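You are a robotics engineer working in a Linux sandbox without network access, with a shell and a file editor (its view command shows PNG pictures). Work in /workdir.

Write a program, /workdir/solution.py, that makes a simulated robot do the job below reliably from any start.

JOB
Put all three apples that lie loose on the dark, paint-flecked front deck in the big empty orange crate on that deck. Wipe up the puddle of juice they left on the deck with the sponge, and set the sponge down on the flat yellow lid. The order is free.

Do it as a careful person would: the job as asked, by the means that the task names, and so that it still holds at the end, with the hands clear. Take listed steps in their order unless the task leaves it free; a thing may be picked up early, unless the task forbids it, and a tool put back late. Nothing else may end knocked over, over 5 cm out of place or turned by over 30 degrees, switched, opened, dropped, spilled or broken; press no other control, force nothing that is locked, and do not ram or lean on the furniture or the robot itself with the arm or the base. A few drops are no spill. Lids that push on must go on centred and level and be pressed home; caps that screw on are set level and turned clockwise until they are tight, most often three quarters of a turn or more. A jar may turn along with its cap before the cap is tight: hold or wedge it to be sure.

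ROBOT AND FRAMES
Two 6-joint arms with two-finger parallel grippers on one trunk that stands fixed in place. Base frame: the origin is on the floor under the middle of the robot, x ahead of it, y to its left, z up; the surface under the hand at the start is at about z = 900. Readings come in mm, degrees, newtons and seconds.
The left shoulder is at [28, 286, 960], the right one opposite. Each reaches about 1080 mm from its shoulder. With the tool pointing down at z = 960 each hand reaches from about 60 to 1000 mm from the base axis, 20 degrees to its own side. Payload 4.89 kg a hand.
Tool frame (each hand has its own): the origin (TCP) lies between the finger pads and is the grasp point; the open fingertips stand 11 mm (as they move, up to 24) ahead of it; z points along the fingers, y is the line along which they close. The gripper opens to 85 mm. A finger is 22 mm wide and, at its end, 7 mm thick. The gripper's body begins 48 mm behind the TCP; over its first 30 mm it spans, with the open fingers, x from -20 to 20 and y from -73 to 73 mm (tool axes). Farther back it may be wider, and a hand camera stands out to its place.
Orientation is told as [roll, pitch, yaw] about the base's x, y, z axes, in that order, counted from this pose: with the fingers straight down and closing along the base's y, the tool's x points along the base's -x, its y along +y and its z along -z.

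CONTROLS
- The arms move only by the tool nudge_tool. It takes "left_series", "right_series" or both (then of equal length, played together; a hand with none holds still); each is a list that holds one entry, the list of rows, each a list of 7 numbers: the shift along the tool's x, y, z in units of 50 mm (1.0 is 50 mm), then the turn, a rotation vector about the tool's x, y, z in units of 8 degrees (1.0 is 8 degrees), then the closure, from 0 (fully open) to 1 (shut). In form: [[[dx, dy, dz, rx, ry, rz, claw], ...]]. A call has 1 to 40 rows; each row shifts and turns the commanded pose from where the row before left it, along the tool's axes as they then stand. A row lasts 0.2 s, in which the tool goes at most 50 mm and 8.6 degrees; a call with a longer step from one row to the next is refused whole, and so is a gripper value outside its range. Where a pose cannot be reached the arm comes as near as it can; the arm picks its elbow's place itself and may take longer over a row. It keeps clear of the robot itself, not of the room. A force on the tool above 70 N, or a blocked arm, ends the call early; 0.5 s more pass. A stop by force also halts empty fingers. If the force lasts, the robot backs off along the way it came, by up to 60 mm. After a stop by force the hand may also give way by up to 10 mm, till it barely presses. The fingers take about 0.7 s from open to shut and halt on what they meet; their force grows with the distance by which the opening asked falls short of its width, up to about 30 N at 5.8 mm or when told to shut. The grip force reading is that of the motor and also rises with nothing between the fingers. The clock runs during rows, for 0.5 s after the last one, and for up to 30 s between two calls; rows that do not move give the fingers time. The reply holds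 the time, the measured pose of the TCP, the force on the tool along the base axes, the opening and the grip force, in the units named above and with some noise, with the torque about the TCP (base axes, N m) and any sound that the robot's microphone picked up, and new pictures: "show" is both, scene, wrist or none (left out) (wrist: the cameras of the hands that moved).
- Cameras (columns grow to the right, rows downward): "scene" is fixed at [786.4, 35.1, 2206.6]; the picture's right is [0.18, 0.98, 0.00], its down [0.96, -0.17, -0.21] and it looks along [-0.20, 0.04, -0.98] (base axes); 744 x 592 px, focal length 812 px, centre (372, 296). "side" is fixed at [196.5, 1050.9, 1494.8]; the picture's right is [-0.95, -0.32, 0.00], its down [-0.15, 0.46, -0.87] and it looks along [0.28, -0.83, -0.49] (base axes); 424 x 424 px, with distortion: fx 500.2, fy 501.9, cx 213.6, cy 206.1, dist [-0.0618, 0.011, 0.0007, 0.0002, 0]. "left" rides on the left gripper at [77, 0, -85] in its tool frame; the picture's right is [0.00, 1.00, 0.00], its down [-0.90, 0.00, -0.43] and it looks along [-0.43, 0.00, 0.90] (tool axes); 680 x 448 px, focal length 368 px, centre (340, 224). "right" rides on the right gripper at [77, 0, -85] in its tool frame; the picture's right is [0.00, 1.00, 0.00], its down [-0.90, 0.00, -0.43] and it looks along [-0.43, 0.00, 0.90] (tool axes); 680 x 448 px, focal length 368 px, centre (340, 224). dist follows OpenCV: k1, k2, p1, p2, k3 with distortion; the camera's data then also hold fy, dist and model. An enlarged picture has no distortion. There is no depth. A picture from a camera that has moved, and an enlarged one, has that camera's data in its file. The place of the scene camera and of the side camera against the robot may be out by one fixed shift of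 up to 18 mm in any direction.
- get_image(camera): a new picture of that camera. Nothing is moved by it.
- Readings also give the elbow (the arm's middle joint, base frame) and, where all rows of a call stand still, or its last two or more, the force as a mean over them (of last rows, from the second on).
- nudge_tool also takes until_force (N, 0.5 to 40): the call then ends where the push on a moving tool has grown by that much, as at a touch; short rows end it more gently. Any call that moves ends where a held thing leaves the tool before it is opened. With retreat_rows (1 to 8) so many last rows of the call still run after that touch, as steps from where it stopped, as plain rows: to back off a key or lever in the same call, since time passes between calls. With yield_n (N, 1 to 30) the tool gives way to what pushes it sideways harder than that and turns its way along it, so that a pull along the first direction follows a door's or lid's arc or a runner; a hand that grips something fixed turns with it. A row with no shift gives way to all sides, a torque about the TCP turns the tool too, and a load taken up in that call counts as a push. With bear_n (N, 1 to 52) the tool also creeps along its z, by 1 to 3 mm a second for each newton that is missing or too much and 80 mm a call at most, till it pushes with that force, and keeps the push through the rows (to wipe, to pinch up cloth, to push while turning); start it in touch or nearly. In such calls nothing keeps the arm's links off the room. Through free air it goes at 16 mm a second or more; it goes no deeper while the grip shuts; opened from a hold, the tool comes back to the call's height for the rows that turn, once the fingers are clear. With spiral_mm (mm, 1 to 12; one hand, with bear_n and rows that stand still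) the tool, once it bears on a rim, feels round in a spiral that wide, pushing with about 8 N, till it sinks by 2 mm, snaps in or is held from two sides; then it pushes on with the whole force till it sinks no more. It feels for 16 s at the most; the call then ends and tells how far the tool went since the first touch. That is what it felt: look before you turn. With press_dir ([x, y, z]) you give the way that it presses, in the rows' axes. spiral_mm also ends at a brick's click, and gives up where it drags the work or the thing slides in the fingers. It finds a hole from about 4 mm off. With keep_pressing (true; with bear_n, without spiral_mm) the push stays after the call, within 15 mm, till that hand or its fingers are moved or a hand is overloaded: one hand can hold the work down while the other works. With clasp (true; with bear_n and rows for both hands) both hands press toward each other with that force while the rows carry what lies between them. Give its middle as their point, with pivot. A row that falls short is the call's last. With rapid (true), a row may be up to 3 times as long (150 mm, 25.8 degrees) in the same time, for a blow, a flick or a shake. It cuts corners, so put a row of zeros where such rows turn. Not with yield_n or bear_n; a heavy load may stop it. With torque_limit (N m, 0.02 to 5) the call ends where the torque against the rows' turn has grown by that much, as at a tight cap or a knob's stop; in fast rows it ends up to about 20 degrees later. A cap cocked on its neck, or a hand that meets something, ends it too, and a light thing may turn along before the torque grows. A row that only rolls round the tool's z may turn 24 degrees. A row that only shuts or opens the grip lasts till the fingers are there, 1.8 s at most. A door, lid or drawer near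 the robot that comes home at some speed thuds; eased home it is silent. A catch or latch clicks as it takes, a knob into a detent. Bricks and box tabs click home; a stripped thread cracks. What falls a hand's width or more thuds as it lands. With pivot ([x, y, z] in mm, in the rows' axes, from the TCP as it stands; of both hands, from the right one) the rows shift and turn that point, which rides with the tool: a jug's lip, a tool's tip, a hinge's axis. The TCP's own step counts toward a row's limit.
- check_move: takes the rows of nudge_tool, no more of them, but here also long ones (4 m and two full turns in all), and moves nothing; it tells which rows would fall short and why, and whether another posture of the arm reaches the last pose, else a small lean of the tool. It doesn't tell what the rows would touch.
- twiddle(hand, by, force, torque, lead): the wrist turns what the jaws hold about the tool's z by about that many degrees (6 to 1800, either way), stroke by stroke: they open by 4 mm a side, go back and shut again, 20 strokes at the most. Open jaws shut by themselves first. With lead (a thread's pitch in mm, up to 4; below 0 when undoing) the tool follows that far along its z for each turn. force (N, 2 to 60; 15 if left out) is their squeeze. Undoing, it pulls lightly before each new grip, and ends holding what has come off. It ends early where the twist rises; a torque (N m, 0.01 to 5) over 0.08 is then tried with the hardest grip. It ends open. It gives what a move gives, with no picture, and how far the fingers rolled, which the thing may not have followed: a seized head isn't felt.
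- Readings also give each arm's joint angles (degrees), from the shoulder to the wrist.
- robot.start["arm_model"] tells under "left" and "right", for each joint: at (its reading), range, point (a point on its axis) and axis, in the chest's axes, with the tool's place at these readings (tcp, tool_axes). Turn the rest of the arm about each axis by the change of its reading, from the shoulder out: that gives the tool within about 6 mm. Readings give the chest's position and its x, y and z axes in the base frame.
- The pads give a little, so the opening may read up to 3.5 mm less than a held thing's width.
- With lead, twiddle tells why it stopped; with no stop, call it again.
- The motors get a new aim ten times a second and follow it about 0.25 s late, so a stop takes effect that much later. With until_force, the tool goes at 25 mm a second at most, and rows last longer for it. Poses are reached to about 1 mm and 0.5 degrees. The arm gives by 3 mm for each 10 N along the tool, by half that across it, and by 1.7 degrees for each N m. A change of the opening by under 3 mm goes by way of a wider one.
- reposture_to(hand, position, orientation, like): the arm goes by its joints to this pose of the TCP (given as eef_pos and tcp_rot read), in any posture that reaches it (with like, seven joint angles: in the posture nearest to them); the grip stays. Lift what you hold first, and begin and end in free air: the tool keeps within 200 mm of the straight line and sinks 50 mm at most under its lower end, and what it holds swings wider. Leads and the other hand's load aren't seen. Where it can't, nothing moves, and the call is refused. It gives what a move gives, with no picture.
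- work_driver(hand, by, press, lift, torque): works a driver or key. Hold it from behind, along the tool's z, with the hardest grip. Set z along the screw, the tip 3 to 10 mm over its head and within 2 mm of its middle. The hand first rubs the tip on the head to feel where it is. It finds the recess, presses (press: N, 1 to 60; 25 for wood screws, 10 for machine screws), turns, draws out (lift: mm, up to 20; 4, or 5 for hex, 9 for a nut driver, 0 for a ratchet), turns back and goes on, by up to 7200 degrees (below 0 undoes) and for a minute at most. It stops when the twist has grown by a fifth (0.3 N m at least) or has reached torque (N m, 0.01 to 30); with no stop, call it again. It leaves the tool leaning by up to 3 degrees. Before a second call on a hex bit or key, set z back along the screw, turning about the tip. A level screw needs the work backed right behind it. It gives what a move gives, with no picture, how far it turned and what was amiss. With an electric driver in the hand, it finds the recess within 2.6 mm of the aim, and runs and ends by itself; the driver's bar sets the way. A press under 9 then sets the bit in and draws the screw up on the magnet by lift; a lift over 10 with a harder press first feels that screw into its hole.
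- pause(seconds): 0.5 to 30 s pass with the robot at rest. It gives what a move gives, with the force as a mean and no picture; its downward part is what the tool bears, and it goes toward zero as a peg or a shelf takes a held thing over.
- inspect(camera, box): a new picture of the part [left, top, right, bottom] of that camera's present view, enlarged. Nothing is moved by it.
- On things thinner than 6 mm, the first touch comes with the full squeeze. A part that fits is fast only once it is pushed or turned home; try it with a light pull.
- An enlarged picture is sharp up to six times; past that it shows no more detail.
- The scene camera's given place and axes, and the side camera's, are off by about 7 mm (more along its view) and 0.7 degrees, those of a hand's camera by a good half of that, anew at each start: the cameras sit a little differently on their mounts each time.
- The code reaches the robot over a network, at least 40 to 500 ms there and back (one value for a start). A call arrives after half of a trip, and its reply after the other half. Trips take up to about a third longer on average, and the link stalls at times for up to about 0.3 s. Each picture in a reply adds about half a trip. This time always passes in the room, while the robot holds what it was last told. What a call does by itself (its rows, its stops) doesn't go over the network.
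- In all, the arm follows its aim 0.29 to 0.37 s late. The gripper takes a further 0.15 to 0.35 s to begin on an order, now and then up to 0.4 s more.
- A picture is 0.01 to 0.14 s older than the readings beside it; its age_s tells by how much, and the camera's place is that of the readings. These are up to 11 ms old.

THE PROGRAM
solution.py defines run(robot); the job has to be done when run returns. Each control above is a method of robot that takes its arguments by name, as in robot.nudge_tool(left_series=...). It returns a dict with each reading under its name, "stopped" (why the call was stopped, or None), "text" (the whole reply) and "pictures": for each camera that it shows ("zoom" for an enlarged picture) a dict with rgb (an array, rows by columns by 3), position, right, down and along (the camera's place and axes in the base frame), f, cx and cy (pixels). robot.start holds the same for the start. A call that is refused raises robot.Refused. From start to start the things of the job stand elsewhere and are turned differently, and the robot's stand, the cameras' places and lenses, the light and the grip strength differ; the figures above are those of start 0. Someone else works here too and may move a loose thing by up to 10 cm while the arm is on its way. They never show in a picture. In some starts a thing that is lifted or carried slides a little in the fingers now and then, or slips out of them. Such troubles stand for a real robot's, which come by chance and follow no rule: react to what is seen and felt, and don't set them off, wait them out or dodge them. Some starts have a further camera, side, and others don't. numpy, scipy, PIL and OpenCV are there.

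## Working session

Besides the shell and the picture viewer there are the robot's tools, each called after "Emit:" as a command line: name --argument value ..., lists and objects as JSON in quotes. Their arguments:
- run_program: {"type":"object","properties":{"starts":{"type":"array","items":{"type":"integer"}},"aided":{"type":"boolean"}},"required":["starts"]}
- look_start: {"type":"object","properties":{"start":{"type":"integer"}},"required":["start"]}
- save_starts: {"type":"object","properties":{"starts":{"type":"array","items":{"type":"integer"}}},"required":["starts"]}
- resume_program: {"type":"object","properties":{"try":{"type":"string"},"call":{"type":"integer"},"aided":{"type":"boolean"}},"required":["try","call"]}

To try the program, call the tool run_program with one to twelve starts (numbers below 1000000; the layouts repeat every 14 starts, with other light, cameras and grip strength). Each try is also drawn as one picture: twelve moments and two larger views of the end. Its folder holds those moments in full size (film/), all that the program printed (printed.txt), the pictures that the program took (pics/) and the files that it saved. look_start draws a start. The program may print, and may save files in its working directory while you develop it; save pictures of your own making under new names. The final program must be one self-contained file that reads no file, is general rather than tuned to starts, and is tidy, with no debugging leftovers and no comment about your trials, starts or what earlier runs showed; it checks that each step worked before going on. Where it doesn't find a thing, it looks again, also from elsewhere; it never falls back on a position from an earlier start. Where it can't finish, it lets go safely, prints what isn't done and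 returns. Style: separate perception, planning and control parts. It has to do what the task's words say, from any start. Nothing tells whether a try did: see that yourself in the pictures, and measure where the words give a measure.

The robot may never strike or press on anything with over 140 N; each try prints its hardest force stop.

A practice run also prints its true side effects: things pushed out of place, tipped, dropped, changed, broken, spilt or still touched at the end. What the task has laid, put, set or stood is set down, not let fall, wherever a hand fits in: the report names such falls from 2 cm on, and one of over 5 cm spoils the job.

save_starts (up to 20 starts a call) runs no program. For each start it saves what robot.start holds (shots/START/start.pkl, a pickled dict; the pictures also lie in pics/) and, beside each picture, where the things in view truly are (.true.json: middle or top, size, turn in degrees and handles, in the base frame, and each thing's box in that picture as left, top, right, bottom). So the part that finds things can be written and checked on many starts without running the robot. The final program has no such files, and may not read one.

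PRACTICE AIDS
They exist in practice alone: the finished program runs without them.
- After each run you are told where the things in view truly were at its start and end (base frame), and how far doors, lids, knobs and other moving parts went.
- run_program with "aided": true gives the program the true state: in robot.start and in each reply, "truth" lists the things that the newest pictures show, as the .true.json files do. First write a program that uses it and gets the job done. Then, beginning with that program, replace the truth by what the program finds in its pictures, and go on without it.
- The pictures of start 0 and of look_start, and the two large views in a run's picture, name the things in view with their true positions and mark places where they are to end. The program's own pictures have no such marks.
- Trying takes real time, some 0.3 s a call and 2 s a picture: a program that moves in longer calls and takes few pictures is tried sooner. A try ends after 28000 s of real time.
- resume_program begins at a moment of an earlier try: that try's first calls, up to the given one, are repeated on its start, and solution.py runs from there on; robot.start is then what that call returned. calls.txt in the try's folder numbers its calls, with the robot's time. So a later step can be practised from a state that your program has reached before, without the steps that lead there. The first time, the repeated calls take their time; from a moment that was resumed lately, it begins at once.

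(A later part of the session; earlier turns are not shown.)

View /workdir/runs/007_start8/film.png

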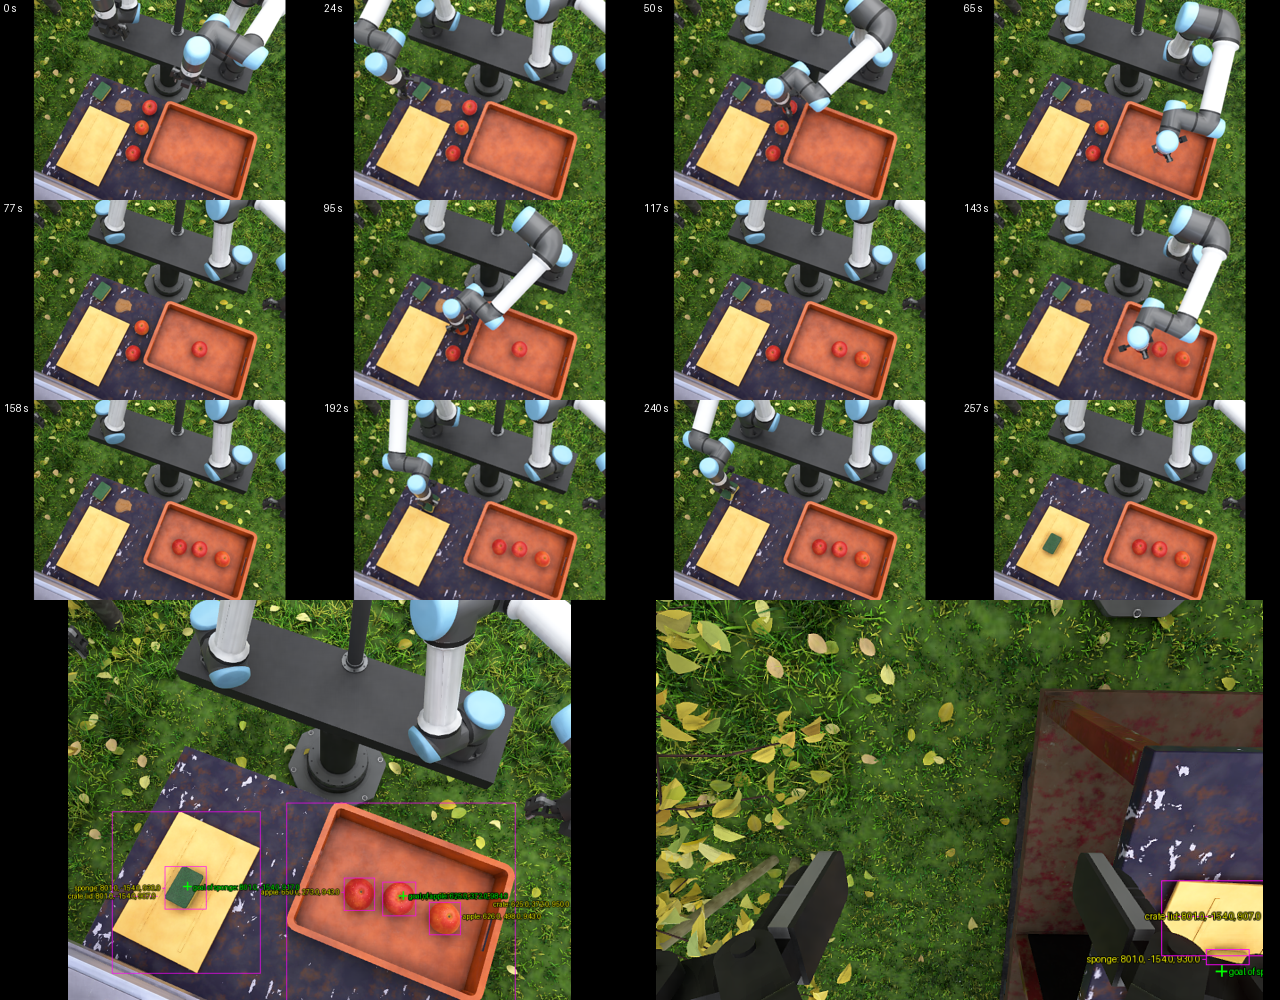

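```bash
cd /workdir && cat src/a_head.py src/b_perc.py
```

```text
"""Put three apples in the crate, wipe up the juice and leave the sponge on the lid.

The scene camera finds the things and a hand camera measures each one again just
before it is gripped. The cameras' mounting errors are worked out on the spot from
the paint flecks on the deck. Things are set down by touch.

Lengths are in mm, angles in degrees and forces in newtons, in the base frame.
A pose is an array [x, y, z, lean_x, lean_y, yaw]: the hand points down, is turned
by yaw about the vertical and then leant by the rotation vector (lean_x, lean_y, 0).
"""
from dataclasses import dataclass, field, replace
from itertools import combinations, product

import cv2
import numpy as np
from scipy import ndimage, optimize
from scipy.spatial.transform import Rotation

# The things of the job
DECK_Z = 900.0
WORK_AREA = ((280.0, 1160.0), (-640.0, 800.0))      # x and y range that is searched
APPLE_COUNT = 3
APPLE_RADIUS = 39.0
APPLE_MIDDLE = 37.0                                 # above what it rests on
CRATE_SIZE = (490.0, 345.0, 100.0)
CRATE_WALL = 22.0
CRATE_FLOOR = 7.0
LID_SIZE = (352.0, 252.0, 14.0)
SPONGE_SIZE = (90.0, 60.0, 32.0)


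# ======================================================================== geometry

TOOL_DOWN = np.diag([-1.0, 1.0, -1.0])


def make_pose(position, yaw=0.0, lean=(0.0, 0.0)):
    return np.array([*position, *lean, yaw], float)


def tool_axes(poses):
    """The tool's x, y and z as matrix columns, for one pose or an array of them."""
    lean = Rotation.from_rotvec(poses[..., 3:] * [1, 1, 0], degrees=True)
    yaw = Rotation.from_rotvec(poses[..., 3:] * [0, 0, 1], degrees=True)
    return (lean * yaw).as_matrix() @ TOOL_DOWN


def pose_from_reading(position, roll_pitch_yaw):
    turn = Rotation.from_euler("xyz", roll_pitch_yaw, degrees=True)
    up = turn.apply([0.0, 0.0, 1.0])
    lean = Rotation.from_rotvec(
        np.cross([0, 0, 1], up) / np.sinc(np.arccos(min(up[2], 1.0)) / np.pi))
    yaw = (lean.inv() * turn).as_rotvec(degrees=True)[2]
    return make_pose(position, yaw, lean.as_rotvec(degrees=True)[:2])


def backed_off(poses, distance):
    """The poses drawn back along their own fingers."""
    moved = np.array(poses, float)
    moved[..., :3] -= distance * tool_axes(moved)[..., 2]
    return moved


def at_height(poses, z):
    moved = np.array(poses, float)
    moved[..., 2] = z
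    return moved


def heading(angle):
    """Unit vectors in the plane."""
    return np.stack([np.cos(np.radians(angle)), np.sin(np.radians(angle))], axis=-1)


def plane_axes(yaw):
    """Rows: the unit vector of that heading and the one to its left."""
    return heading(np.array([yaw, yaw + 90.0]))


def with_z(points, z):
    points = np.asarray(points, float)[..., :2]
    return np.concatenate([points, np.full(points.shape[:-1] + (1,), z)], axis=-1)


def box_distance(offsets, half_size):
    """Signed distance from a box round the origin, in two or three dimensions."""
    excess = np.abs(offsets) - half_size
    return np.linalg.norm(np.maximum(excess, 0), axis=-1) + np.minimum(excess.max(axis=-1), 0)


@dataclass
class Box:
    """An upright box: the lid or the sponge."""
    xy: np.ndarray
    yaw: float
    size: tuple
    foot: float

    @property
    def top(self):
        return self.foot + self.size[2]

    def corners(self):
        signs = np.array([[1, 1], [-1, 1], [-1, -1], [1, -1]])
        return self.xy + (signs * self.size[:2] / 2) @ plane_axes(self.yaw)

    def local(self, points):
        return (np.asarray(points)[..., :2] - self.xy) @ plane_axes(self.yaw).T

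    def inset(self, points):
        """How far the points lie inside the box's outline, seen from above."""
        return -box_distance(self.local(points), np.array(self.size[:2]) / 2)

    def distance(self, points):
        rise = points[..., 2:] - (self.foot + self.top) / 2
        return box_distance(np.concatenate([self.local(points), rise], axis=-1),
                            np.array(self.size) / 2)

    def shift_from(self, other):
        """The farthest that a corner has moved between two sightings."""
        gaps = np.linalg.norm(self.corners()[:, None] - other.corners(), axis=-1)
        return gaps.min(axis=1).max()


class Crate(Box):
    """An open box, of which only the walls are in the way."""

    def distance(self, points):
        return np.maximum(super().distance(points), self.inset(points) - CRATE_WALL)


@dataclass
class Apple:
    centre: np.ndarray
    outline: np.ndarray = None      # points round its silhouette

    @property
    def xy(self):
        return self.centre[:2]

    @property
    def top(self):
        return self.centre[2] + APPLE_RADIUS

    def distance(self, points):
        return np.linalg.norm(points - self.centre, axis=-1) - APPLE_RADIUS - 2

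    def width(self, directions):
        return np.ptp(directions @ self.outline.T, axis=-1)

    def grip_point(self, closing):
        """Its centre, evened out between two jaws that close along that direction."""
        reach = (self.outline - self.centre) @ closing
        return self.centre + closing * (reach.min() + reach.max()) / 2


@dataclass
class Layout:
    """Where the things were last seen."""
    crate: Crate = None
    lid: Box = None
    sponge: Box = None
    apples: list = field(default_factory=list)
    juice: np.ndarray = None        # points on the puddle

    def in_crate(self, xy):
        return self.crate is not None and self.crate.inset(xy) > CRATE_WALL

    def on_lid(self, xy):
        return self.lid is not None and self.lid.inset(xy) > 0

    def surface_z(self, xy):
        if self.in_crate(xy):
            return DECK_Z + CRATE_FLOOR
        return self.lid.top if self.on_lid(xy) else DECK_Z

    def loose_apples(self):
        return [apple for apple in self.apples if not self.in_crate(apple.xy)]

    def obstacles(self, but=None):
        things = [self.crate, self.lid, self.sponge, *self.apples]
        return [thing for thing in things if thing is not None and thing is not but]


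# ====================================================================== perception

class View:
    """A picture and its camera, corrected by a mounting error (shift and turn)."""

    def __init__(self, picture, mount, on_hand=False):
        axes = np.column_stack([picture[name] for name in ("right", "down", "along")])
        self.rgb = np.ascontiguousarray(picture["rgb"])
        self.position = picture["position"] + axes @ mount[:3]
        self.axes = axes @ Rotation.from_rotvec(mount[3:], degrees=True).as_matrix()
        self.focal = picture["f"]
        self.middle = np.array([picture["cx"], picture["cy"]]) - 0.5
        self.on_hand = on_hand

    def project(self, points):
        local = (points - self.position) @ self.axes
        return self.middle + self.focal * local[..., :2] / np.maximum(local[..., 2:], 1.0)

    def onto_level(self, points, z):
        """Where the lines of sight through these points meet the level z."""
        rays = points - self.position
        return self.position + rays * (z - self.position[2]) / rays[..., 2:]

    def locate(self, pixels, z):
        rays = with_z((pixels - self.middle) / self.focal, 1.0) @ self.axes.T
        return self.onto_level(self.position + rays, z)

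    def sample(self, points):
        """Colours (0 to 1) at a 2-D array of points, and which of them are in view."""
        pixels = self.project(points).astype(np.float32)
        seen = ((pixels >= 0) & (pixels <= np.array(self.rgb.shape[1::-1]) - 1)).all(axis=-1)
        if self.on_hand:
            slopes = (pixels - self.middle) / self.focal
            seen &= (np.abs(slopes[..., 0]) < 0.27) | (slopes[..., 1] < 0.16)    # not the fingers
        colours = cv2.remap(self.rgb.astype(np.float32) / 255, pixels.clip(-1, 1e4), None,
                            cv2.INTER_LINEAR, borderMode=cv2.BORDER_REPLICATE)
        return colours, seen


class TopView:
    """A view redrawn as a map of one level: columns run along x, rows along y."""

    def __init__(self, view, z, step, area=WORK_AREA):
        self.view, self.z, self.step = view, z, step
        self.origin = np.array([area[0][0], area[1][0]])
        self.xy = np.stack(np.meshgrid(*(np.arange(*span, step) for span in area)), axis=-1)
        self.rgb, self.seen = view.sample(with_z(self.xy, z))
        hue, self.saturation, self.value = cv2.split(cv2.cvtColor(self.rgb, cv2.COLOR_RGB2HSV))
        self.hue = (hue + 40) % 360 - 40

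    def coloured(self, hues, saturation, value):
        return (self.seen & (self.hue > hues[0]) & (self.hue < hues[1])
                & (self.saturation > saturation) & (self.value > value))

    def silhouette(self, box):
        """A mask of what the box covers in this view."""
        corners = np.vstack([with_z(box.corners(), z) for z in (box.foot, box.top)])
        cells = (self.view.onto_level(corners, self.z)[:, :2] - self.origin) / self.step
        mask = np.zeros(self.seen.shape, np.uint8)
        hull = cv2.convexHull(np.round(cells * 16).astype(np.int32))
        return cv2.fillConvexPoly(mask, hull, 255, cv2.LINE_AA, shift=4)


# Colours as (range of hue, least saturation, least value)
CRATE_ORANGE = ((0, 29), 0.45, 0.25)
APPLE_SKIN = ((-20, 45), 0.40, 0.40)
APPLE_RED = ((-20, 21), 0.45, 0.40)
LID_YELLOW = ((34, 66), 0.06, 0.65)
SPONGE_GREEN = ((108, 165), 0.22, 0.20)
SPONGE_FOAM = ((39, 66), 0.25, 0.45)
JUICE_TAN = ((22, 46), 0.30, 0.50)
DECK_BLUE = ((205, 310), 0.10, 0.10)
LEAST_ROUNDNESS = 0.53


def area_round(xy, reach):
    return tuple((c - reach, c + reach) for c in xy[:2])


def kernel_grid(reach, step):
    ticks = np.arange(-np.ceil(reach / step), np.ceil(reach / step) + 1) * step
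    return np.stack(np.meshgrid(ticks, ticks), axis=-1)


def correlate(image, kernel):
    return cv2.filter2D(image.astype(np.float32), -1, kernel.astype(np.float32),
                        borderType=cv2.BORDER_CONSTANT)


class Calibration:
    """Finds the mounting errors that make all pictures agree on the deck's flecks."""

    SPREAD = {"scene": (10.0, 0.6), "left": (3.0, 0.35), "right": (3.0, 0.35)}
    MATCH_NOISE = 1.0
    MATCH_RANGE = 60.0

    def __init__(self):
        self.mounts = {camera: np.zeros(6) for camera in self.SPREAD}
        self.shots = []

    def view(self, camera, picture):
        return View(picture, self.mounts[camera], on_hand=camera != "scene")

    def add(self, camera, picture):
        view = self.view(camera, picture)
        top = TopView(view, DECK_Z, 1.0, area_round(view.locate(view.middle, DECK_Z), 380))
        deck = cv2.blur(top.coloured(*DECK_BLUE).astype(np.float32), (31, 31)) > 0.4
        clutter = ~top.seen | (top.saturation > 0.55) | top.coloured(*SPONGE_GREEN)
        usable = deck & (cv2.blur(clutter.astype(np.float32), (21, 21)) < 0.02)
        grey = (255 * top.rgb.min(axis=-1)).astype(np.uint8)
        marks, descriptors = cv2.SIFT_create(600, enable_precise_upscale=True).detectAndCompute(
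            grey, usable.astype(np.uint8))
        if len(marks) >= 2:
            places = top.origin + np.array([mark.pt for mark in marks])
            self.shots.append(dict(camera=camera, picture=picture, descriptors=descriptors,
                                   places=places, pixels=view.project(with_z(places, DECK_Z))))

    def solve(self):
        """Update the mounts; tell for each camera how many matches bear its mount out."""
        pairs = [(a, b, *self._match(self.shots[a], self.shots[b]))
                 for a, b in combinations(range(len(self.shots)), 2)]
        spread = np.repeat(list(self.SPREAD.values()), 3)
        support = dict.fromkeys(self.SPREAD, 0)
        if not any(len(pair[2]) for pair in pairs):
            return support

        def misfits(errors):
            mounts = dict(zip(self.SPREAD, (errors * spread).reshape(-1, 6)))
            places = [View(shot["picture"], mounts[shot["camera"]]).locate(shot["pixels"], DECK_Z)
                      for shot in self.shots]
            return [(places[a][i] - places[b][j])[:, :2] for a, b, i, j in pairs]

        def residuals(errors, weights):
            return np.r_[(np.vstack(misfits(errors)) * weights).ravel() / self.MATCH_NOISE, errors]

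        errors = np.concatenate(list(self.mounts.values())) / spread
        for scale in (20, 8, 4, 2, 1, 0.7, 0.7):
            gaps = np.linalg.norm(np.vstack(misfits(errors)), axis=1, keepdims=True)
            errors = optimize.least_squares(
                residuals, errors, args=(1 / (1 + (gaps / scale) ** 2),), max_nfev=3).x
        self.mounts = dict(zip(self.SPREAD, (errors * spread).reshape(-1, 6)))
        for (a, b, _, _), misfit in zip(pairs, misfits(errors)):
            for camera in {self.shots[a]["camera"], self.shots[b]["camera"]}:
                support[camera] += int((np.linalg.norm(misfit, axis=1) < 1.0).sum())
        return support

    def _match(self, first, second):
        ranked = cv2.BFMatcher().knnMatch(first["descriptors"], second["descriptors"], k=2)
        i, j = np.array([(best.queryIdx, best.trainIdx) for best, other in ranked
                         if best.distance < 0.75 * other.distance], int).reshape(-1, 2).T
        near = np.linalg.norm(first["places"][i] - second["places"][j], axis=1) < self.MATCH_RANGE
        return i[near], j[near]


def fit_box(view, model, colour, least_cover, step=2.0, area=WORK_AREA, ignore=()):
    """Move the model box over the most of that colour; None if too little of it shows."""
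    top = TopView(view, model.top, step, area)
    own = top.coloured(*colour)
    for other in ignore:
        own &= top.silhouette(other) == 0
    evidence = np.where(own, 1.0, -0.5 * top.seen).astype(np.float32)

    coarse, grid = evidence[::2, ::2], kernel_grid(np.hypot(*model.size[:2]) / 2, 2 * step)
    guesses = []
    for yaw in range(0, 180, 6):
        score = correlate(coarse, replace(model, xy=np.zeros(2), yaw=yaw).inset(grid) > 0)
        cell = np.unravel_index(score.argmax(), score.shape)
        guesses.append((score[cell], *top.xy[::2, ::2][cell], yaw))
    guess = np.array(max(guesses)[1:])

    def placed(values):
        return replace(model, xy=values[:2], yaw=values[2])

    def cost(values):
        return -float((top.silhouette(placed(values)) * evidence).sum())

    for size in (4.0, 1.5):
        simplex = guess + size * np.vstack([np.zeros(3), np.diag([step, step, 1.0])])
        guess = optimize.minimize(cost, guess, method="Nelder-Mead", options=dict(
            initial_simplex=simplex, xatol=0.1, fatol=np.inf, maxfev=120)).x
    box = placed(guess)
    cover = own[top.silhouette(box) > 0].sum() * step ** 2 / (box.size[0] * box.size[1])
    return box if cover > least_cover else None


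def find_crate(view):
    return fit_box(view, Crate(None, 0.0, CRATE_SIZE, DECK_Z), CRATE_ORANGE, 0.45)


def find_lid(view):
    return fit_box(view, Box(None, 0.0, LID_SIZE, DECK_Z), LID_YELLOW, 0.45)


def find_sponge(view, layout, area=WORK_AREA):
    """The sponge by its green face or, turned over, by its yellow foam."""
    step = 2.0 if area is WORK_AREA else 1.0
    face = Box(None, 0.0, (*SPONGE_SIZE[:2], 0.0), DECK_Z + SPONGE_SIZE[2])
    found = fit_box(view, face, SPONGE_GREEN, 0.6, step, area)
    if found is None and layout.lid is not None:
        found = fit_box(view, face, SPONGE_FOAM, 0.75, step, area, ignore=[layout.lid])
    if found is None:
        return None
    foot = layout.surface_z(found.xy)
    middle = view.onto_level(with_z(found.xy, found.top), foot + SPONGE_SIZE[2])
    return Box(middle[:2], found.yaw, SPONGE_SIZE, foot)


def roundness(top):
    """For each cell, how much of an apple-sized ring round it is edges that follow it."""
    smooth = cv2.GaussianBlur(top.rgb, (0, 0), 0.8)
    gx, gy = (cv2.Sobel(smooth, -1, dx, 1 - dx) for dx in (1, 0))
    xx, yy, xy = ((a * b).sum(axis=-1) * top.seen for a, b in ((gx, gx), (gy, gy), (gx, gy)))
    strength = xx + yy + 0.1 ** 2
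    grid = kernel_grid(APPLE_RADIUS + 10, top.step)
    ring = np.exp(-0.5 * ((np.linalg.norm(grid, axis=-1) - APPLE_RADIUS - 1) / 3.0) ** 2)
    ring, twice = ring / ring.sum(), 2 * np.arctan2(grid[..., 1], grid[..., 0])
    return (correlate((xx - yy) / strength, ring * np.cos(twice))
            + correlate(2 * xy / strength, ring * np.sin(twice)))


def find_apples(view, layout, area=WORK_AREA):
    """The round, red things in view, clearest first."""
    top = TopView(view, DECK_Z + APPLE_MIDDLE, 2.0, area)
    disc = np.linalg.norm(kernel_grid(30, top.step), axis=-1) <= 30
    skin, red = (correlate(top.coloured(*colour), disc / disc.sum())
                 for colour in (APPLE_SKIN, APPLE_RED))
    score = roundness(top) * (skin > 0.8) * (red > 0.15)
    apples = []
    while score.max() > LEAST_ROUNDNESS and len(apples) < APPLE_COUNT:
        xy = top.xy[np.unravel_index(score.argmax(), score.shape)]
        score[np.linalg.norm(top.xy - xy, axis=-1) < 1.6 * APPLE_RADIUS] = 0
        apples.append(Apple(view.onto_level(with_z(xy, top.z), layout.surface_z(xy) + APPLE_MIDDLE)))
    return apples


def trace_apple(view, centre):
    """Fit a smooth outline to the edge where the red ends; None if that edge is not there."""
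    angles = np.arange(0.0, 360.0, 3.0)
    harmonics = np.column_stack([np.ones(len(angles))] + [heading(n * angles) for n in range(1, 5)])
    stiffness = np.diag([0, 0, 0, 0.5, 0.5, 2, 2, 4, 4])
    for reach in (11.0, 6.0):
        sight = (centre - view.position) / np.linalg.norm(centre - view.position)
        across = np.cross(sight, view.axes[:, 1])
        across /= np.linalg.norm(across)
        spokes = heading(angles) @ np.array([across, np.cross(sight, across)])
        radii = np.arange(APPLE_RADIUS - reach, APPLE_RADIUS + reach + 2, 0.2)
        colours, seen = view.sample(centre + spokes[:, None] * radii[:, None])
        fall = -ndimage.gaussian_filter1d(colours[..., 0] - colours[..., 1], 3, axis=1, order=1)
        edge, strength = radii[fall.argmax(axis=1)], fall.max(axis=1) * seen.all(axis=1)
        trust = np.clip(strength / (np.percentile(strength, 70) + 1e-6), 0, 1) ** 2
        if trust.sum() < 0.3 * len(angles):
            return None
        weights = trust
        for scale in (4.0, 2.0, 1.0, 0.7, 0.7):
            weighted = harmonics.T * weights
            terms = np.linalg.solve(weighted @ harmonics + stiffness, weighted @ edge)
            misfit = harmonics @ terms - edge
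            weights = trust / (1 + (misfit / scale) ** 2) ** 2
        outline = centre + spokes * (harmonics @ terms)[:, None]
        middle = centre + terms[1:3] @ spokes[[0, len(angles) // 4]]
        centre = view.onto_level(middle, centre[2])
    distance = np.linalg.norm(middle - view.position)
    return Apple(centre, centre + (outline - middle) * distance / np.hypot(distance, terms[0]))


def find_juice(view, layout, area=WORK_AREA, least_area=600.0):
    """Points on the largest tan patch that lies on the bare deck, or None."""
    top = TopView(view, DECK_Z, 2.0, area)
    tan = top.coloured(*JUICE_TAN)
    for box in (layout.crate, layout.lid, layout.sponge):
        if box is not None:
            tan &= top.silhouette(replace(box, size=tuple(np.add(box.size, (8, 8, 0))))) == 0
    for apple in layout.apples:
        shadow = view.onto_level(apple.centre, DECK_Z)[:2]
        tan &= np.linalg.norm(top.xy - shadow, axis=-1) > APPLE_RADIUS + 8
    labels, _ = ndimage.label(ndimage.binary_opening(tan, iterations=2))
    sizes = np.bincount(labels.ravel())[1:] * top.step ** 2
    for index in np.argsort(-sizes)[:(sizes >= least_area).sum()]:
        patch = labels == index + 1
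        border = ndimage.binary_dilation(patch, iterations=10) & ~patch
        if top.coloured(*DECK_BLUE)[border].mean() > 0.2:
            return top.xy[patch]
    return None


def juice_removed(before, after, juice):
    """The area round the puddle that has lost brown tint between two views, in mm2."""
    area = tuple(zip(juice.min(axis=0) - 25, juice.max(axis=0) + 25))
    tints = []
    for view in (before, after):
        top = TopView(view, DECK_Z, 1.0, area)
        red, _, blue = cv2.split(cv2.GaussianBlur(top.rgb, (0, 0), 2.5))
        tints.append((red - blue) / (red + blue + 0.05))
    change = tints[0] - tints[1]
    return int((change[top.seen] - np.percentile(change, 15) > 0.02).sum())


def find_layout(view):
    layout = Layout(crate=find_crate(view), lid=find_lid(view))
    layout.sponge = find_sponge(view, layout)
    layout.apples = find_apples(view, layout)
    layout.juice = find_juice(view, layout)
    return layout


def complete_layout(layout, view):
    """Add to the layout what another view shows of the things that it lacks."""
    layout.crate = layout.crate or find_crate(view)
    layout.lid = layout.lid or find_lid(view)
    layout.sponge = layout.sponge or find_sponge(view, layout)
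    for apple in find_apples(view, layout):
        if all(known.distance(apple.centre) > 20 for known in layout.apples):
            layout.apples.append(apple)
    if layout.juice is None:
        layout.juice = find_juice(view, layout)
```

```bash
cd /workdir && cat src/c_plan.py src/d_ctrl.py
```

```text
# ======================================================================== planning

# The open hand as boxes in the tool frame: (x range, y range, z range), each also mirrored in y
HAND_BOXES = (((-12, 12), (42, 52), (-20, 14)),         # fingertip
              ((-14, 14), (42, 64), (-35, -20)),        # finger link
              ((-20, 20), (42, 73), (-48, -35)),        # knuckle
              ((-20, 20), (20, 73), (-78, -48)),        # body
              ((-55, 45), (20, 60), (-110, -80)),       # mounting
              ((55, 100), (0, 25), (-110, -68)))        # camera
HAND_CAMERA = np.array([77.0, 0.0, -85.0])
CAMERA_SIGHT = np.array([-0.21, 0.0, 0.98])     # a line of sight well clear of the fingers
TRAVEL_Z = 1065.0       # at this height the hand and an apple in it pass over everything
STANDOFF = 70.0         # from the last look to the grip
SPONGE_GRIP = 33.0      # TCP above the sponge's foot: the fingertips stay clear of the deck
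SPONGE_HANG = 42.0      # the pinched sponge's underside below the TCP


class StepFailed(Exception):
    """A step did not work out; the job looks again and starts it anew."""


def hand_points():
    points = np.array([point for box in HAND_BOXES for point in product(
        *(np.linspace(low, high, 2 + (high - low) // 25) for low, high in box))])
    return np.vstack([points, points * [1, -1, 1]])


def orientations():
    leans = [(0.0, 0.0)] + [size * heading(way) for size in (8, 16, 24, 32) for way in range(0, 360, 30)]
    return np.array([make_pose((0, 0, 0), yaw, lean) for yaw in range(-170, 171, 10) for lean in leans])


def lean_of(poses):
    return np.linalg.norm(poses[..., 3:5], axis=-1)


def cheapest(poses, cost, what):
    if not np.isfinite(cost).any():
        raise StepFailed(f"there is no pose to {what}")
    return poses[np.argmin(cost)]


class Reach:
    """Tells which poses an arm reaches with its elbow bent and its wrist off the stops."""

    def __init__(self, model, chest):
        point, axis = np.array(model["point"]), np.array(model["axis"])
        wrist = point[6] + axis[6] * ((point[5] - point[6]) @ axis[6])
        self.base = np.add(chest, point[0])
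        self.side_offset = (wrist - point[0]) @ axis[1]
        self.span = sum(np.linalg.norm(np.cross(point[end] - point[start], axis[1]))
                        for start, end in ((1, 3), (3, 4)))
        self.wrist_link = np.linalg.norm(wrist - point[5])
        self.tool_length = np.linalg.norm(model["tcp"] - wrist)

    def allows(self, poses):
        fingers = tool_axes(poses)[..., 2]
        wrist = poses[..., :3] - self.tool_length * fingers - self.base
        radius = np.maximum(np.linalg.norm(wrist[..., :2], axis=-1), abs(self.side_offset))
        bearing = np.degrees(np.arctan2(wrist[..., 1], wrist[..., 0])
                             - np.arcsin(self.side_offset / radius))
        link = np.cross(fingers, with_z(heading(bearing + 90), 0.0))
        forearm_end = wrist - self.wrist_link * link / np.linalg.norm(link, axis=-1, keepdims=True)
        stretch = np.hypot((forearm_end[..., :2] * heading(bearing)).sum(axis=-1), forearm_end[..., 2])
        return (stretch < self.span - 15) & (radius > 280) & (np.abs(poses[..., 5] - bearing) < 150)


def clearance(poses, obstacles):
    """The least gap between the open hand and the obstacles or the deck, for each pose."""
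    points = poses[:, None, :3] + hand_points() @ tool_axes(poses).transpose(0, 2, 1)
    gaps = [points[..., 2] - DECK_Z + 8] + [thing.distance(points) for thing in obstacles]
    return np.min(gaps, axis=(0, 2))


def plan_look(reach, target, distance, yaw, yaw_weight=0.03):
    """A pose, near that yaw, from which the hand camera looks steeply down on the target."""
    poses = orientations()
    axes = tool_axes(poses)
    sight = axes @ (CAMERA_SIGHT / np.linalg.norm(CAMERA_SIGHT))
    poses[:, :3] = target - distance * sight - axes @ HAND_CAMERA
    slant = np.degrees(np.arccos(np.clip(-sight[:, 2], -1, 1)))
    cost = slant + 0.2 * lean_of(poses) + yaw_weight * np.abs(poses[:, 5] - yaw)
    usable = reach.allows(poses) & (poses[:, 2] >= TRAVEL_Z)
    return cheapest(poses, np.where(usable, cost, np.inf), "look from")


def plan_apple_grip(reach, apple, obstacles, yaw, spent):
    """Grip across the narrow side, clear of the neighbours, and unlike the spent grips."""
    poses = orientations()
    poses[:, :3] = apple.centre - [0, 0, 1]
    poses = poses[reach.allows(poses) & reach.allows(at_height(poses, TRAVEL_Z))]
    if not len(poses):
        raise StepFailed("the apple is out of reach")
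    closing = tool_axes(poses)[..., 1]
    level = with_z(closing, 0.0) / np.linalg.norm(closing[:, :2], axis=1, keepdims=True)
    gap = np.minimum(clearance(poses, obstacles), clearance(backed_off(poses, 35), obstacles))
    cost = ((np.maximum(apple.width(level) - 70, 0) / 4) ** 2
            + (np.maximum(22 - gap, 0) / 6) ** 2
            + (lean_of(poses) / 16) ** 2 + (closing[:, 2] / 0.2) ** 2
            + np.abs(poses[:, 5] - yaw) / 300)
    for grip in spent:
        if apple.distance(grip[:3]) < 0:
            cost += 2 * (np.abs(closing @ tool_axes(grip)[:, 1]) > 0.97)
    return cheapest(poses, np.where(gap > 2, cost, np.inf), "grip the apple")


def turned(pose, angle):
    """The pose turned about the vertical, which keeps a held thing upright."""
    return make_pose(pose[:3], pose[5] + angle, pose[3:5] @ plane_axes(angle))


def plan_apple_place(reach, grip, layout):
    """The pose in which the held apple stands on a roomy spot of the crate's floor."""
    crate = layout.crate
    spots = crate.xy + np.array(list(product(range(-175, 176, 25), range(-100, 101, 25)))
                                ) @ plane_axes(crate.yaw)
    z = DECK_Z + CRATE_FLOOR + APPLE_MIDDLE - 1
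    poses = np.array([turned(np.r_[xy, z, grip[3:]], angle)
                      for xy in spots for angle in range(-90, 91, 30)])
    poses = poses[(np.abs(poses[:, 5]) <= 170) & reach.allows(poses)
                  & reach.allows(at_height(poses, TRAVEL_Z))]
    if not len(poses):
        raise StepFailed("the crate is out of reach")
    others = [crate, *layout.apples]
    apple_gap = np.min([thing.distance(poses[:, :3]) for thing in others], axis=0) - APPLE_RADIUS
    gap = np.minimum(clearance(at_height(poses, z + 15), [crate]), apple_gap)
    for apple in layout.apples:
        gap = np.minimum(gap, clearance(poses, [apple]) + 5)
    cost = ((np.maximum(40 - gap, 0) / 10) ** 2 + np.abs(poses[:, 5] - grip[5]) / 120
            + np.linalg.norm(poses[:, :2] - crate.xy, axis=1) / 150)
    return cheapest(poses, np.where(gap > 5, cost, np.inf), "set the apple down")


def plan_sponge_grip(reach, sponge, yaw):
    """Pinch the sponge across its width from straight above."""
    poses = np.array([make_pose((*sponge.xy, sponge.foot + SPONGE_GRIP), sponge.yaw % 180 + turn)
                      for turn in (-180, 0)])
    usable = reach.allows(backed_off(poses, STANDOFF)) & (np.abs(poses[:, 5]) <= 170)
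    return cheapest(poses, np.where(usable, np.abs(poses[:, 5] - yaw), np.inf), "grip the sponge")


def plan_sponge_place(reach, lid, yaw):
    """The pose in which the held sponge lies as near to the lid's middle as the arm reaches."""
    spots = lid.xy + kernel_grid(120, 15).reshape(-1, 2)
    poses = np.array([make_pose((*xy, lid.top + SPONGE_HANG), yaw) for xy in spots])
    usable = reach.allows(backed_off(poses, STANDOFF)) & (lid.inset(spots) > 65)
    cost = np.linalg.norm(spots - lid.xy, axis=1)
    return cheapest(poses, np.where(usable, cost, np.inf), "set the sponge down")


def plan_wipe(reach, juice, obstacles, yaw):
    """Poses that take the sponge broadside to and fro over the puddle, in two lanes."""
    length, width = SPONGE_SIZE[:2]
    plans, cost = [], []
    for angle, margin in product(range(-120, 121, 5), (18, 13, 8)):
        axes = plane_axes(angle)
        low, high = (juice @ axes.T).min(axis=0), (juice @ axes.T).max(axis=0)
        lanes = low[0] - margin + length / 2, high[0] + margin - length / 2
        ends = low[1] - margin - 5, high[1] + margin + 5
        count = max(2, 1 + int(np.ceil((lanes[1] - lanes[0]) / (0.6 * length))))
        stops = np.array([(lane, end) for lane in np.linspace(*lanes, count)
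                          for end in (*ends, ends[0])])
        swept = np.stack(np.meshgrid(np.linspace(low[0] - margin, high[0] + margin, 15),
                                     np.linspace(ends[0] - width / 2, ends[1] + width / 2, 21)), -1)
        gap = min([np.inf] + [thing.distance(with_z(swept @ axes, DECK_Z + 14)).min()
                              for thing in obstacles])
        poses = np.array([make_pose((*xy, DECK_Z + SPONGE_HANG), angle) for xy in stops @ axes])
        plans.append(poses)
        cost.append((max(15 - gap, 0) / 4) ** 2 + (18 - margin) / 5 + abs(angle - yaw) / 120
                    + count if reach.allows(poses).all() else np.inf)
    return cheapest(plans, np.array(cost), "wipe")


def carry_height(start, goal, obstacles, hang):
    """The TCP height at which a load that hangs so far clears all that lies on the way."""
    way = np.linspace(start[:2], goal[:2], 30)
    tops = [thing.top for thing in obstacles
            if thing.distance(with_z(way, thing.top)).min() < 100]
    return max([DECK_Z, *tops]) + hang + 25


# ========================================================================= control

ROW_SHIFT, ROW_TURN, MOST_ROWS = 50.0, 8.0, 40      # units and limit of nudge_tool
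FAST, CARRY, WIPE, SLOW = 45.0, 32.0, 14.0, 4.5     # mm in a row
OPEN, PINCH, SHUT = 0.0, 0.55, 1.0                  # closures
WIPE_FORCE = 8.0


def path_rows(start, goals, speed, closure):
    """Rows for nudge_tool that go straight from pose to pose, easing in and out."""
    poses = [start]
    for goal in goals:
        begin, change = poses[-1], goal - poses[-1]
        turn = abs(change[5]) + np.linalg.norm(change[3:5])
        count = max(1, int(np.ceil(max(np.linalg.norm(change[:3]) / speed, turn / ROW_TURN))))
        steps = np.r_[0.4, np.ones(count), 0.4] if speed > WIPE and count > 1 else np.ones(count)
        poses += [begin + change * part for part in np.cumsum(steps) / steps.sum()]
    rows = []
    for before, after in zip(poses, poses[1:]):
        back = tool_axes(before).T
        shift = back @ (after - before)[:3]
        turn = Rotation.from_matrix(back @ tool_axes(after)).as_rotvec(degrees=True)
        rows.append([*(shift / ROW_SHIFT).tolist(), *(turn / ROW_TURN).tolist(), closure])
    return rows


class Arm:
    """One arm with its gripper."""

    def __init__(self, robot, hand):
        self.robot, self.hand, self.readings = robot, hand, robot.start
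        self.reach = Reach(robot.start["arm_model"][hand], robot.start["chest position"])
        self.side = np.sign(self.reach.base[1])
        self.closure = OPEN
        self.source = None      # the pose in which the load was picked up

    @property
    def pose(self):
        return pose_from_reading(self._read("eef_pos"), self._read("tcp_rot"))

    @property
    def opening(self):
        return self._read("opening")

    @property
    def holding(self):
        least_opening = 55 if self.closure == SHUT else 20
        return self.closure != OPEN and self._read("grip_force") > 2 and self.opening > least_opening

    def _read(self, name):
        return self.readings[f"{self.hand}_{name}"]

    def _still_rows(self, count):
        return [[0.0] * 6 + [self.closure]] * count

    def _play(self, rows, **options):
        """Play the rows; tell whether they ran to their end."""
        for first in range(0, len(rows), MOST_ROWS):
            series = {f"{self.hand}_series": [rows[first:first + MOST_ROWS]]}
            self.readings = self.robot.nudge_tool(**series, **options)
            if self.source is not None and not self.holding:
                self.source = None
                raise StepFailed("the load slipped out of the fingers")
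            if self.readings["stopped"]:
                return False
        return True

    def move(self, goal, speed=FAST, settle=0):
        """Go straight to the pose through free air."""
        for _ in range(2):
            ran = self._play(path_rows(self.pose, [goal], speed, self.closure) + self._still_rows(settle))
            if np.linalg.norm((self.pose - goal)[:3]) < 12 and abs(self.pose[5] - goal[5]) < 5:
                return
            if not ran:
                break
        raise StepFailed(f"the {self.hand} hand did not arrive ({self.readings['stopped']})")

    def rise(self, z, speed=FAST):
        """Go up to that height at least; a stretched arm also draws in."""
        goal = at_height(self.pose, z)
        if z - self.pose[2] > 8:
            inward = self.reach.base[:2] - goal[:2]
            for _ in range(12):
                if not self.reach.allows(goal) and np.linalg.norm(inward) > 600:
                    goal[:2] += 10 * inward / np.linalg.norm(inward)
            self.move(goal, speed)

    def travel(self, goal, height=TRAVEL_Z, speed=FAST, settle=0):
        """Go up to the height, across and down to the pose."""
        self.rise(height, speed)
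        if goal[2] < height - 8:
            self.move(at_height(goal, height), speed)
        self.move(goal, speed, settle)

    def feel(self, goal, force):
        """Creep toward the pose; tell whether something was touched on the way."""
        return not self._play(path_rows(self.pose, [goal], SLOW, self.closure), until_force=force)

    def rub(self, stops):
        """Slide through the poses, pressing on what is below."""
        for first in range(0, len(stops), 3):
            goals = at_height(stops[first:first + 3], self.pose[2])
            if not self._play(path_rows(self.pose, goals, WIPE, self.closure), bear_n=WIPE_FORCE):
                raise StepFailed(f"the stroke was stopped ({self.readings['stopped']})")

    def grip(self, closure):
        self.closure = closure
        self._play(self._still_rows(2))
        if not self.holding:
            raise StepFailed("the fingers closed on nothing")
        self.source = self.pose

    def release(self):
        self.source = None
        if self.closure != OPEN:
            self.closure = OPEN
            self._play(self._still_rows(2))

    def lower(self, rest, force):
        """Bring the load down until it touches, about where the pose says it should."""
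        for _ in range(3):
            if not self.feel(at_height(rest, rest[2] - 18), force):
                raise StepFailed("nothing was felt under the load")
            if self.pose[2] < rest[2] + 25:
                return
        raise StepFailed("something is in the way under the load")

    def park(self):
        """Wait out at the arm's own side, away from the things and the scene camera's view."""
        spot = make_pose((self.reach.base[0] + 330, self.reach.base[1] + 170 * self.side, 1200))
        if np.abs(self.pose - spot).max() > 15:
            self.travel(spot)
```

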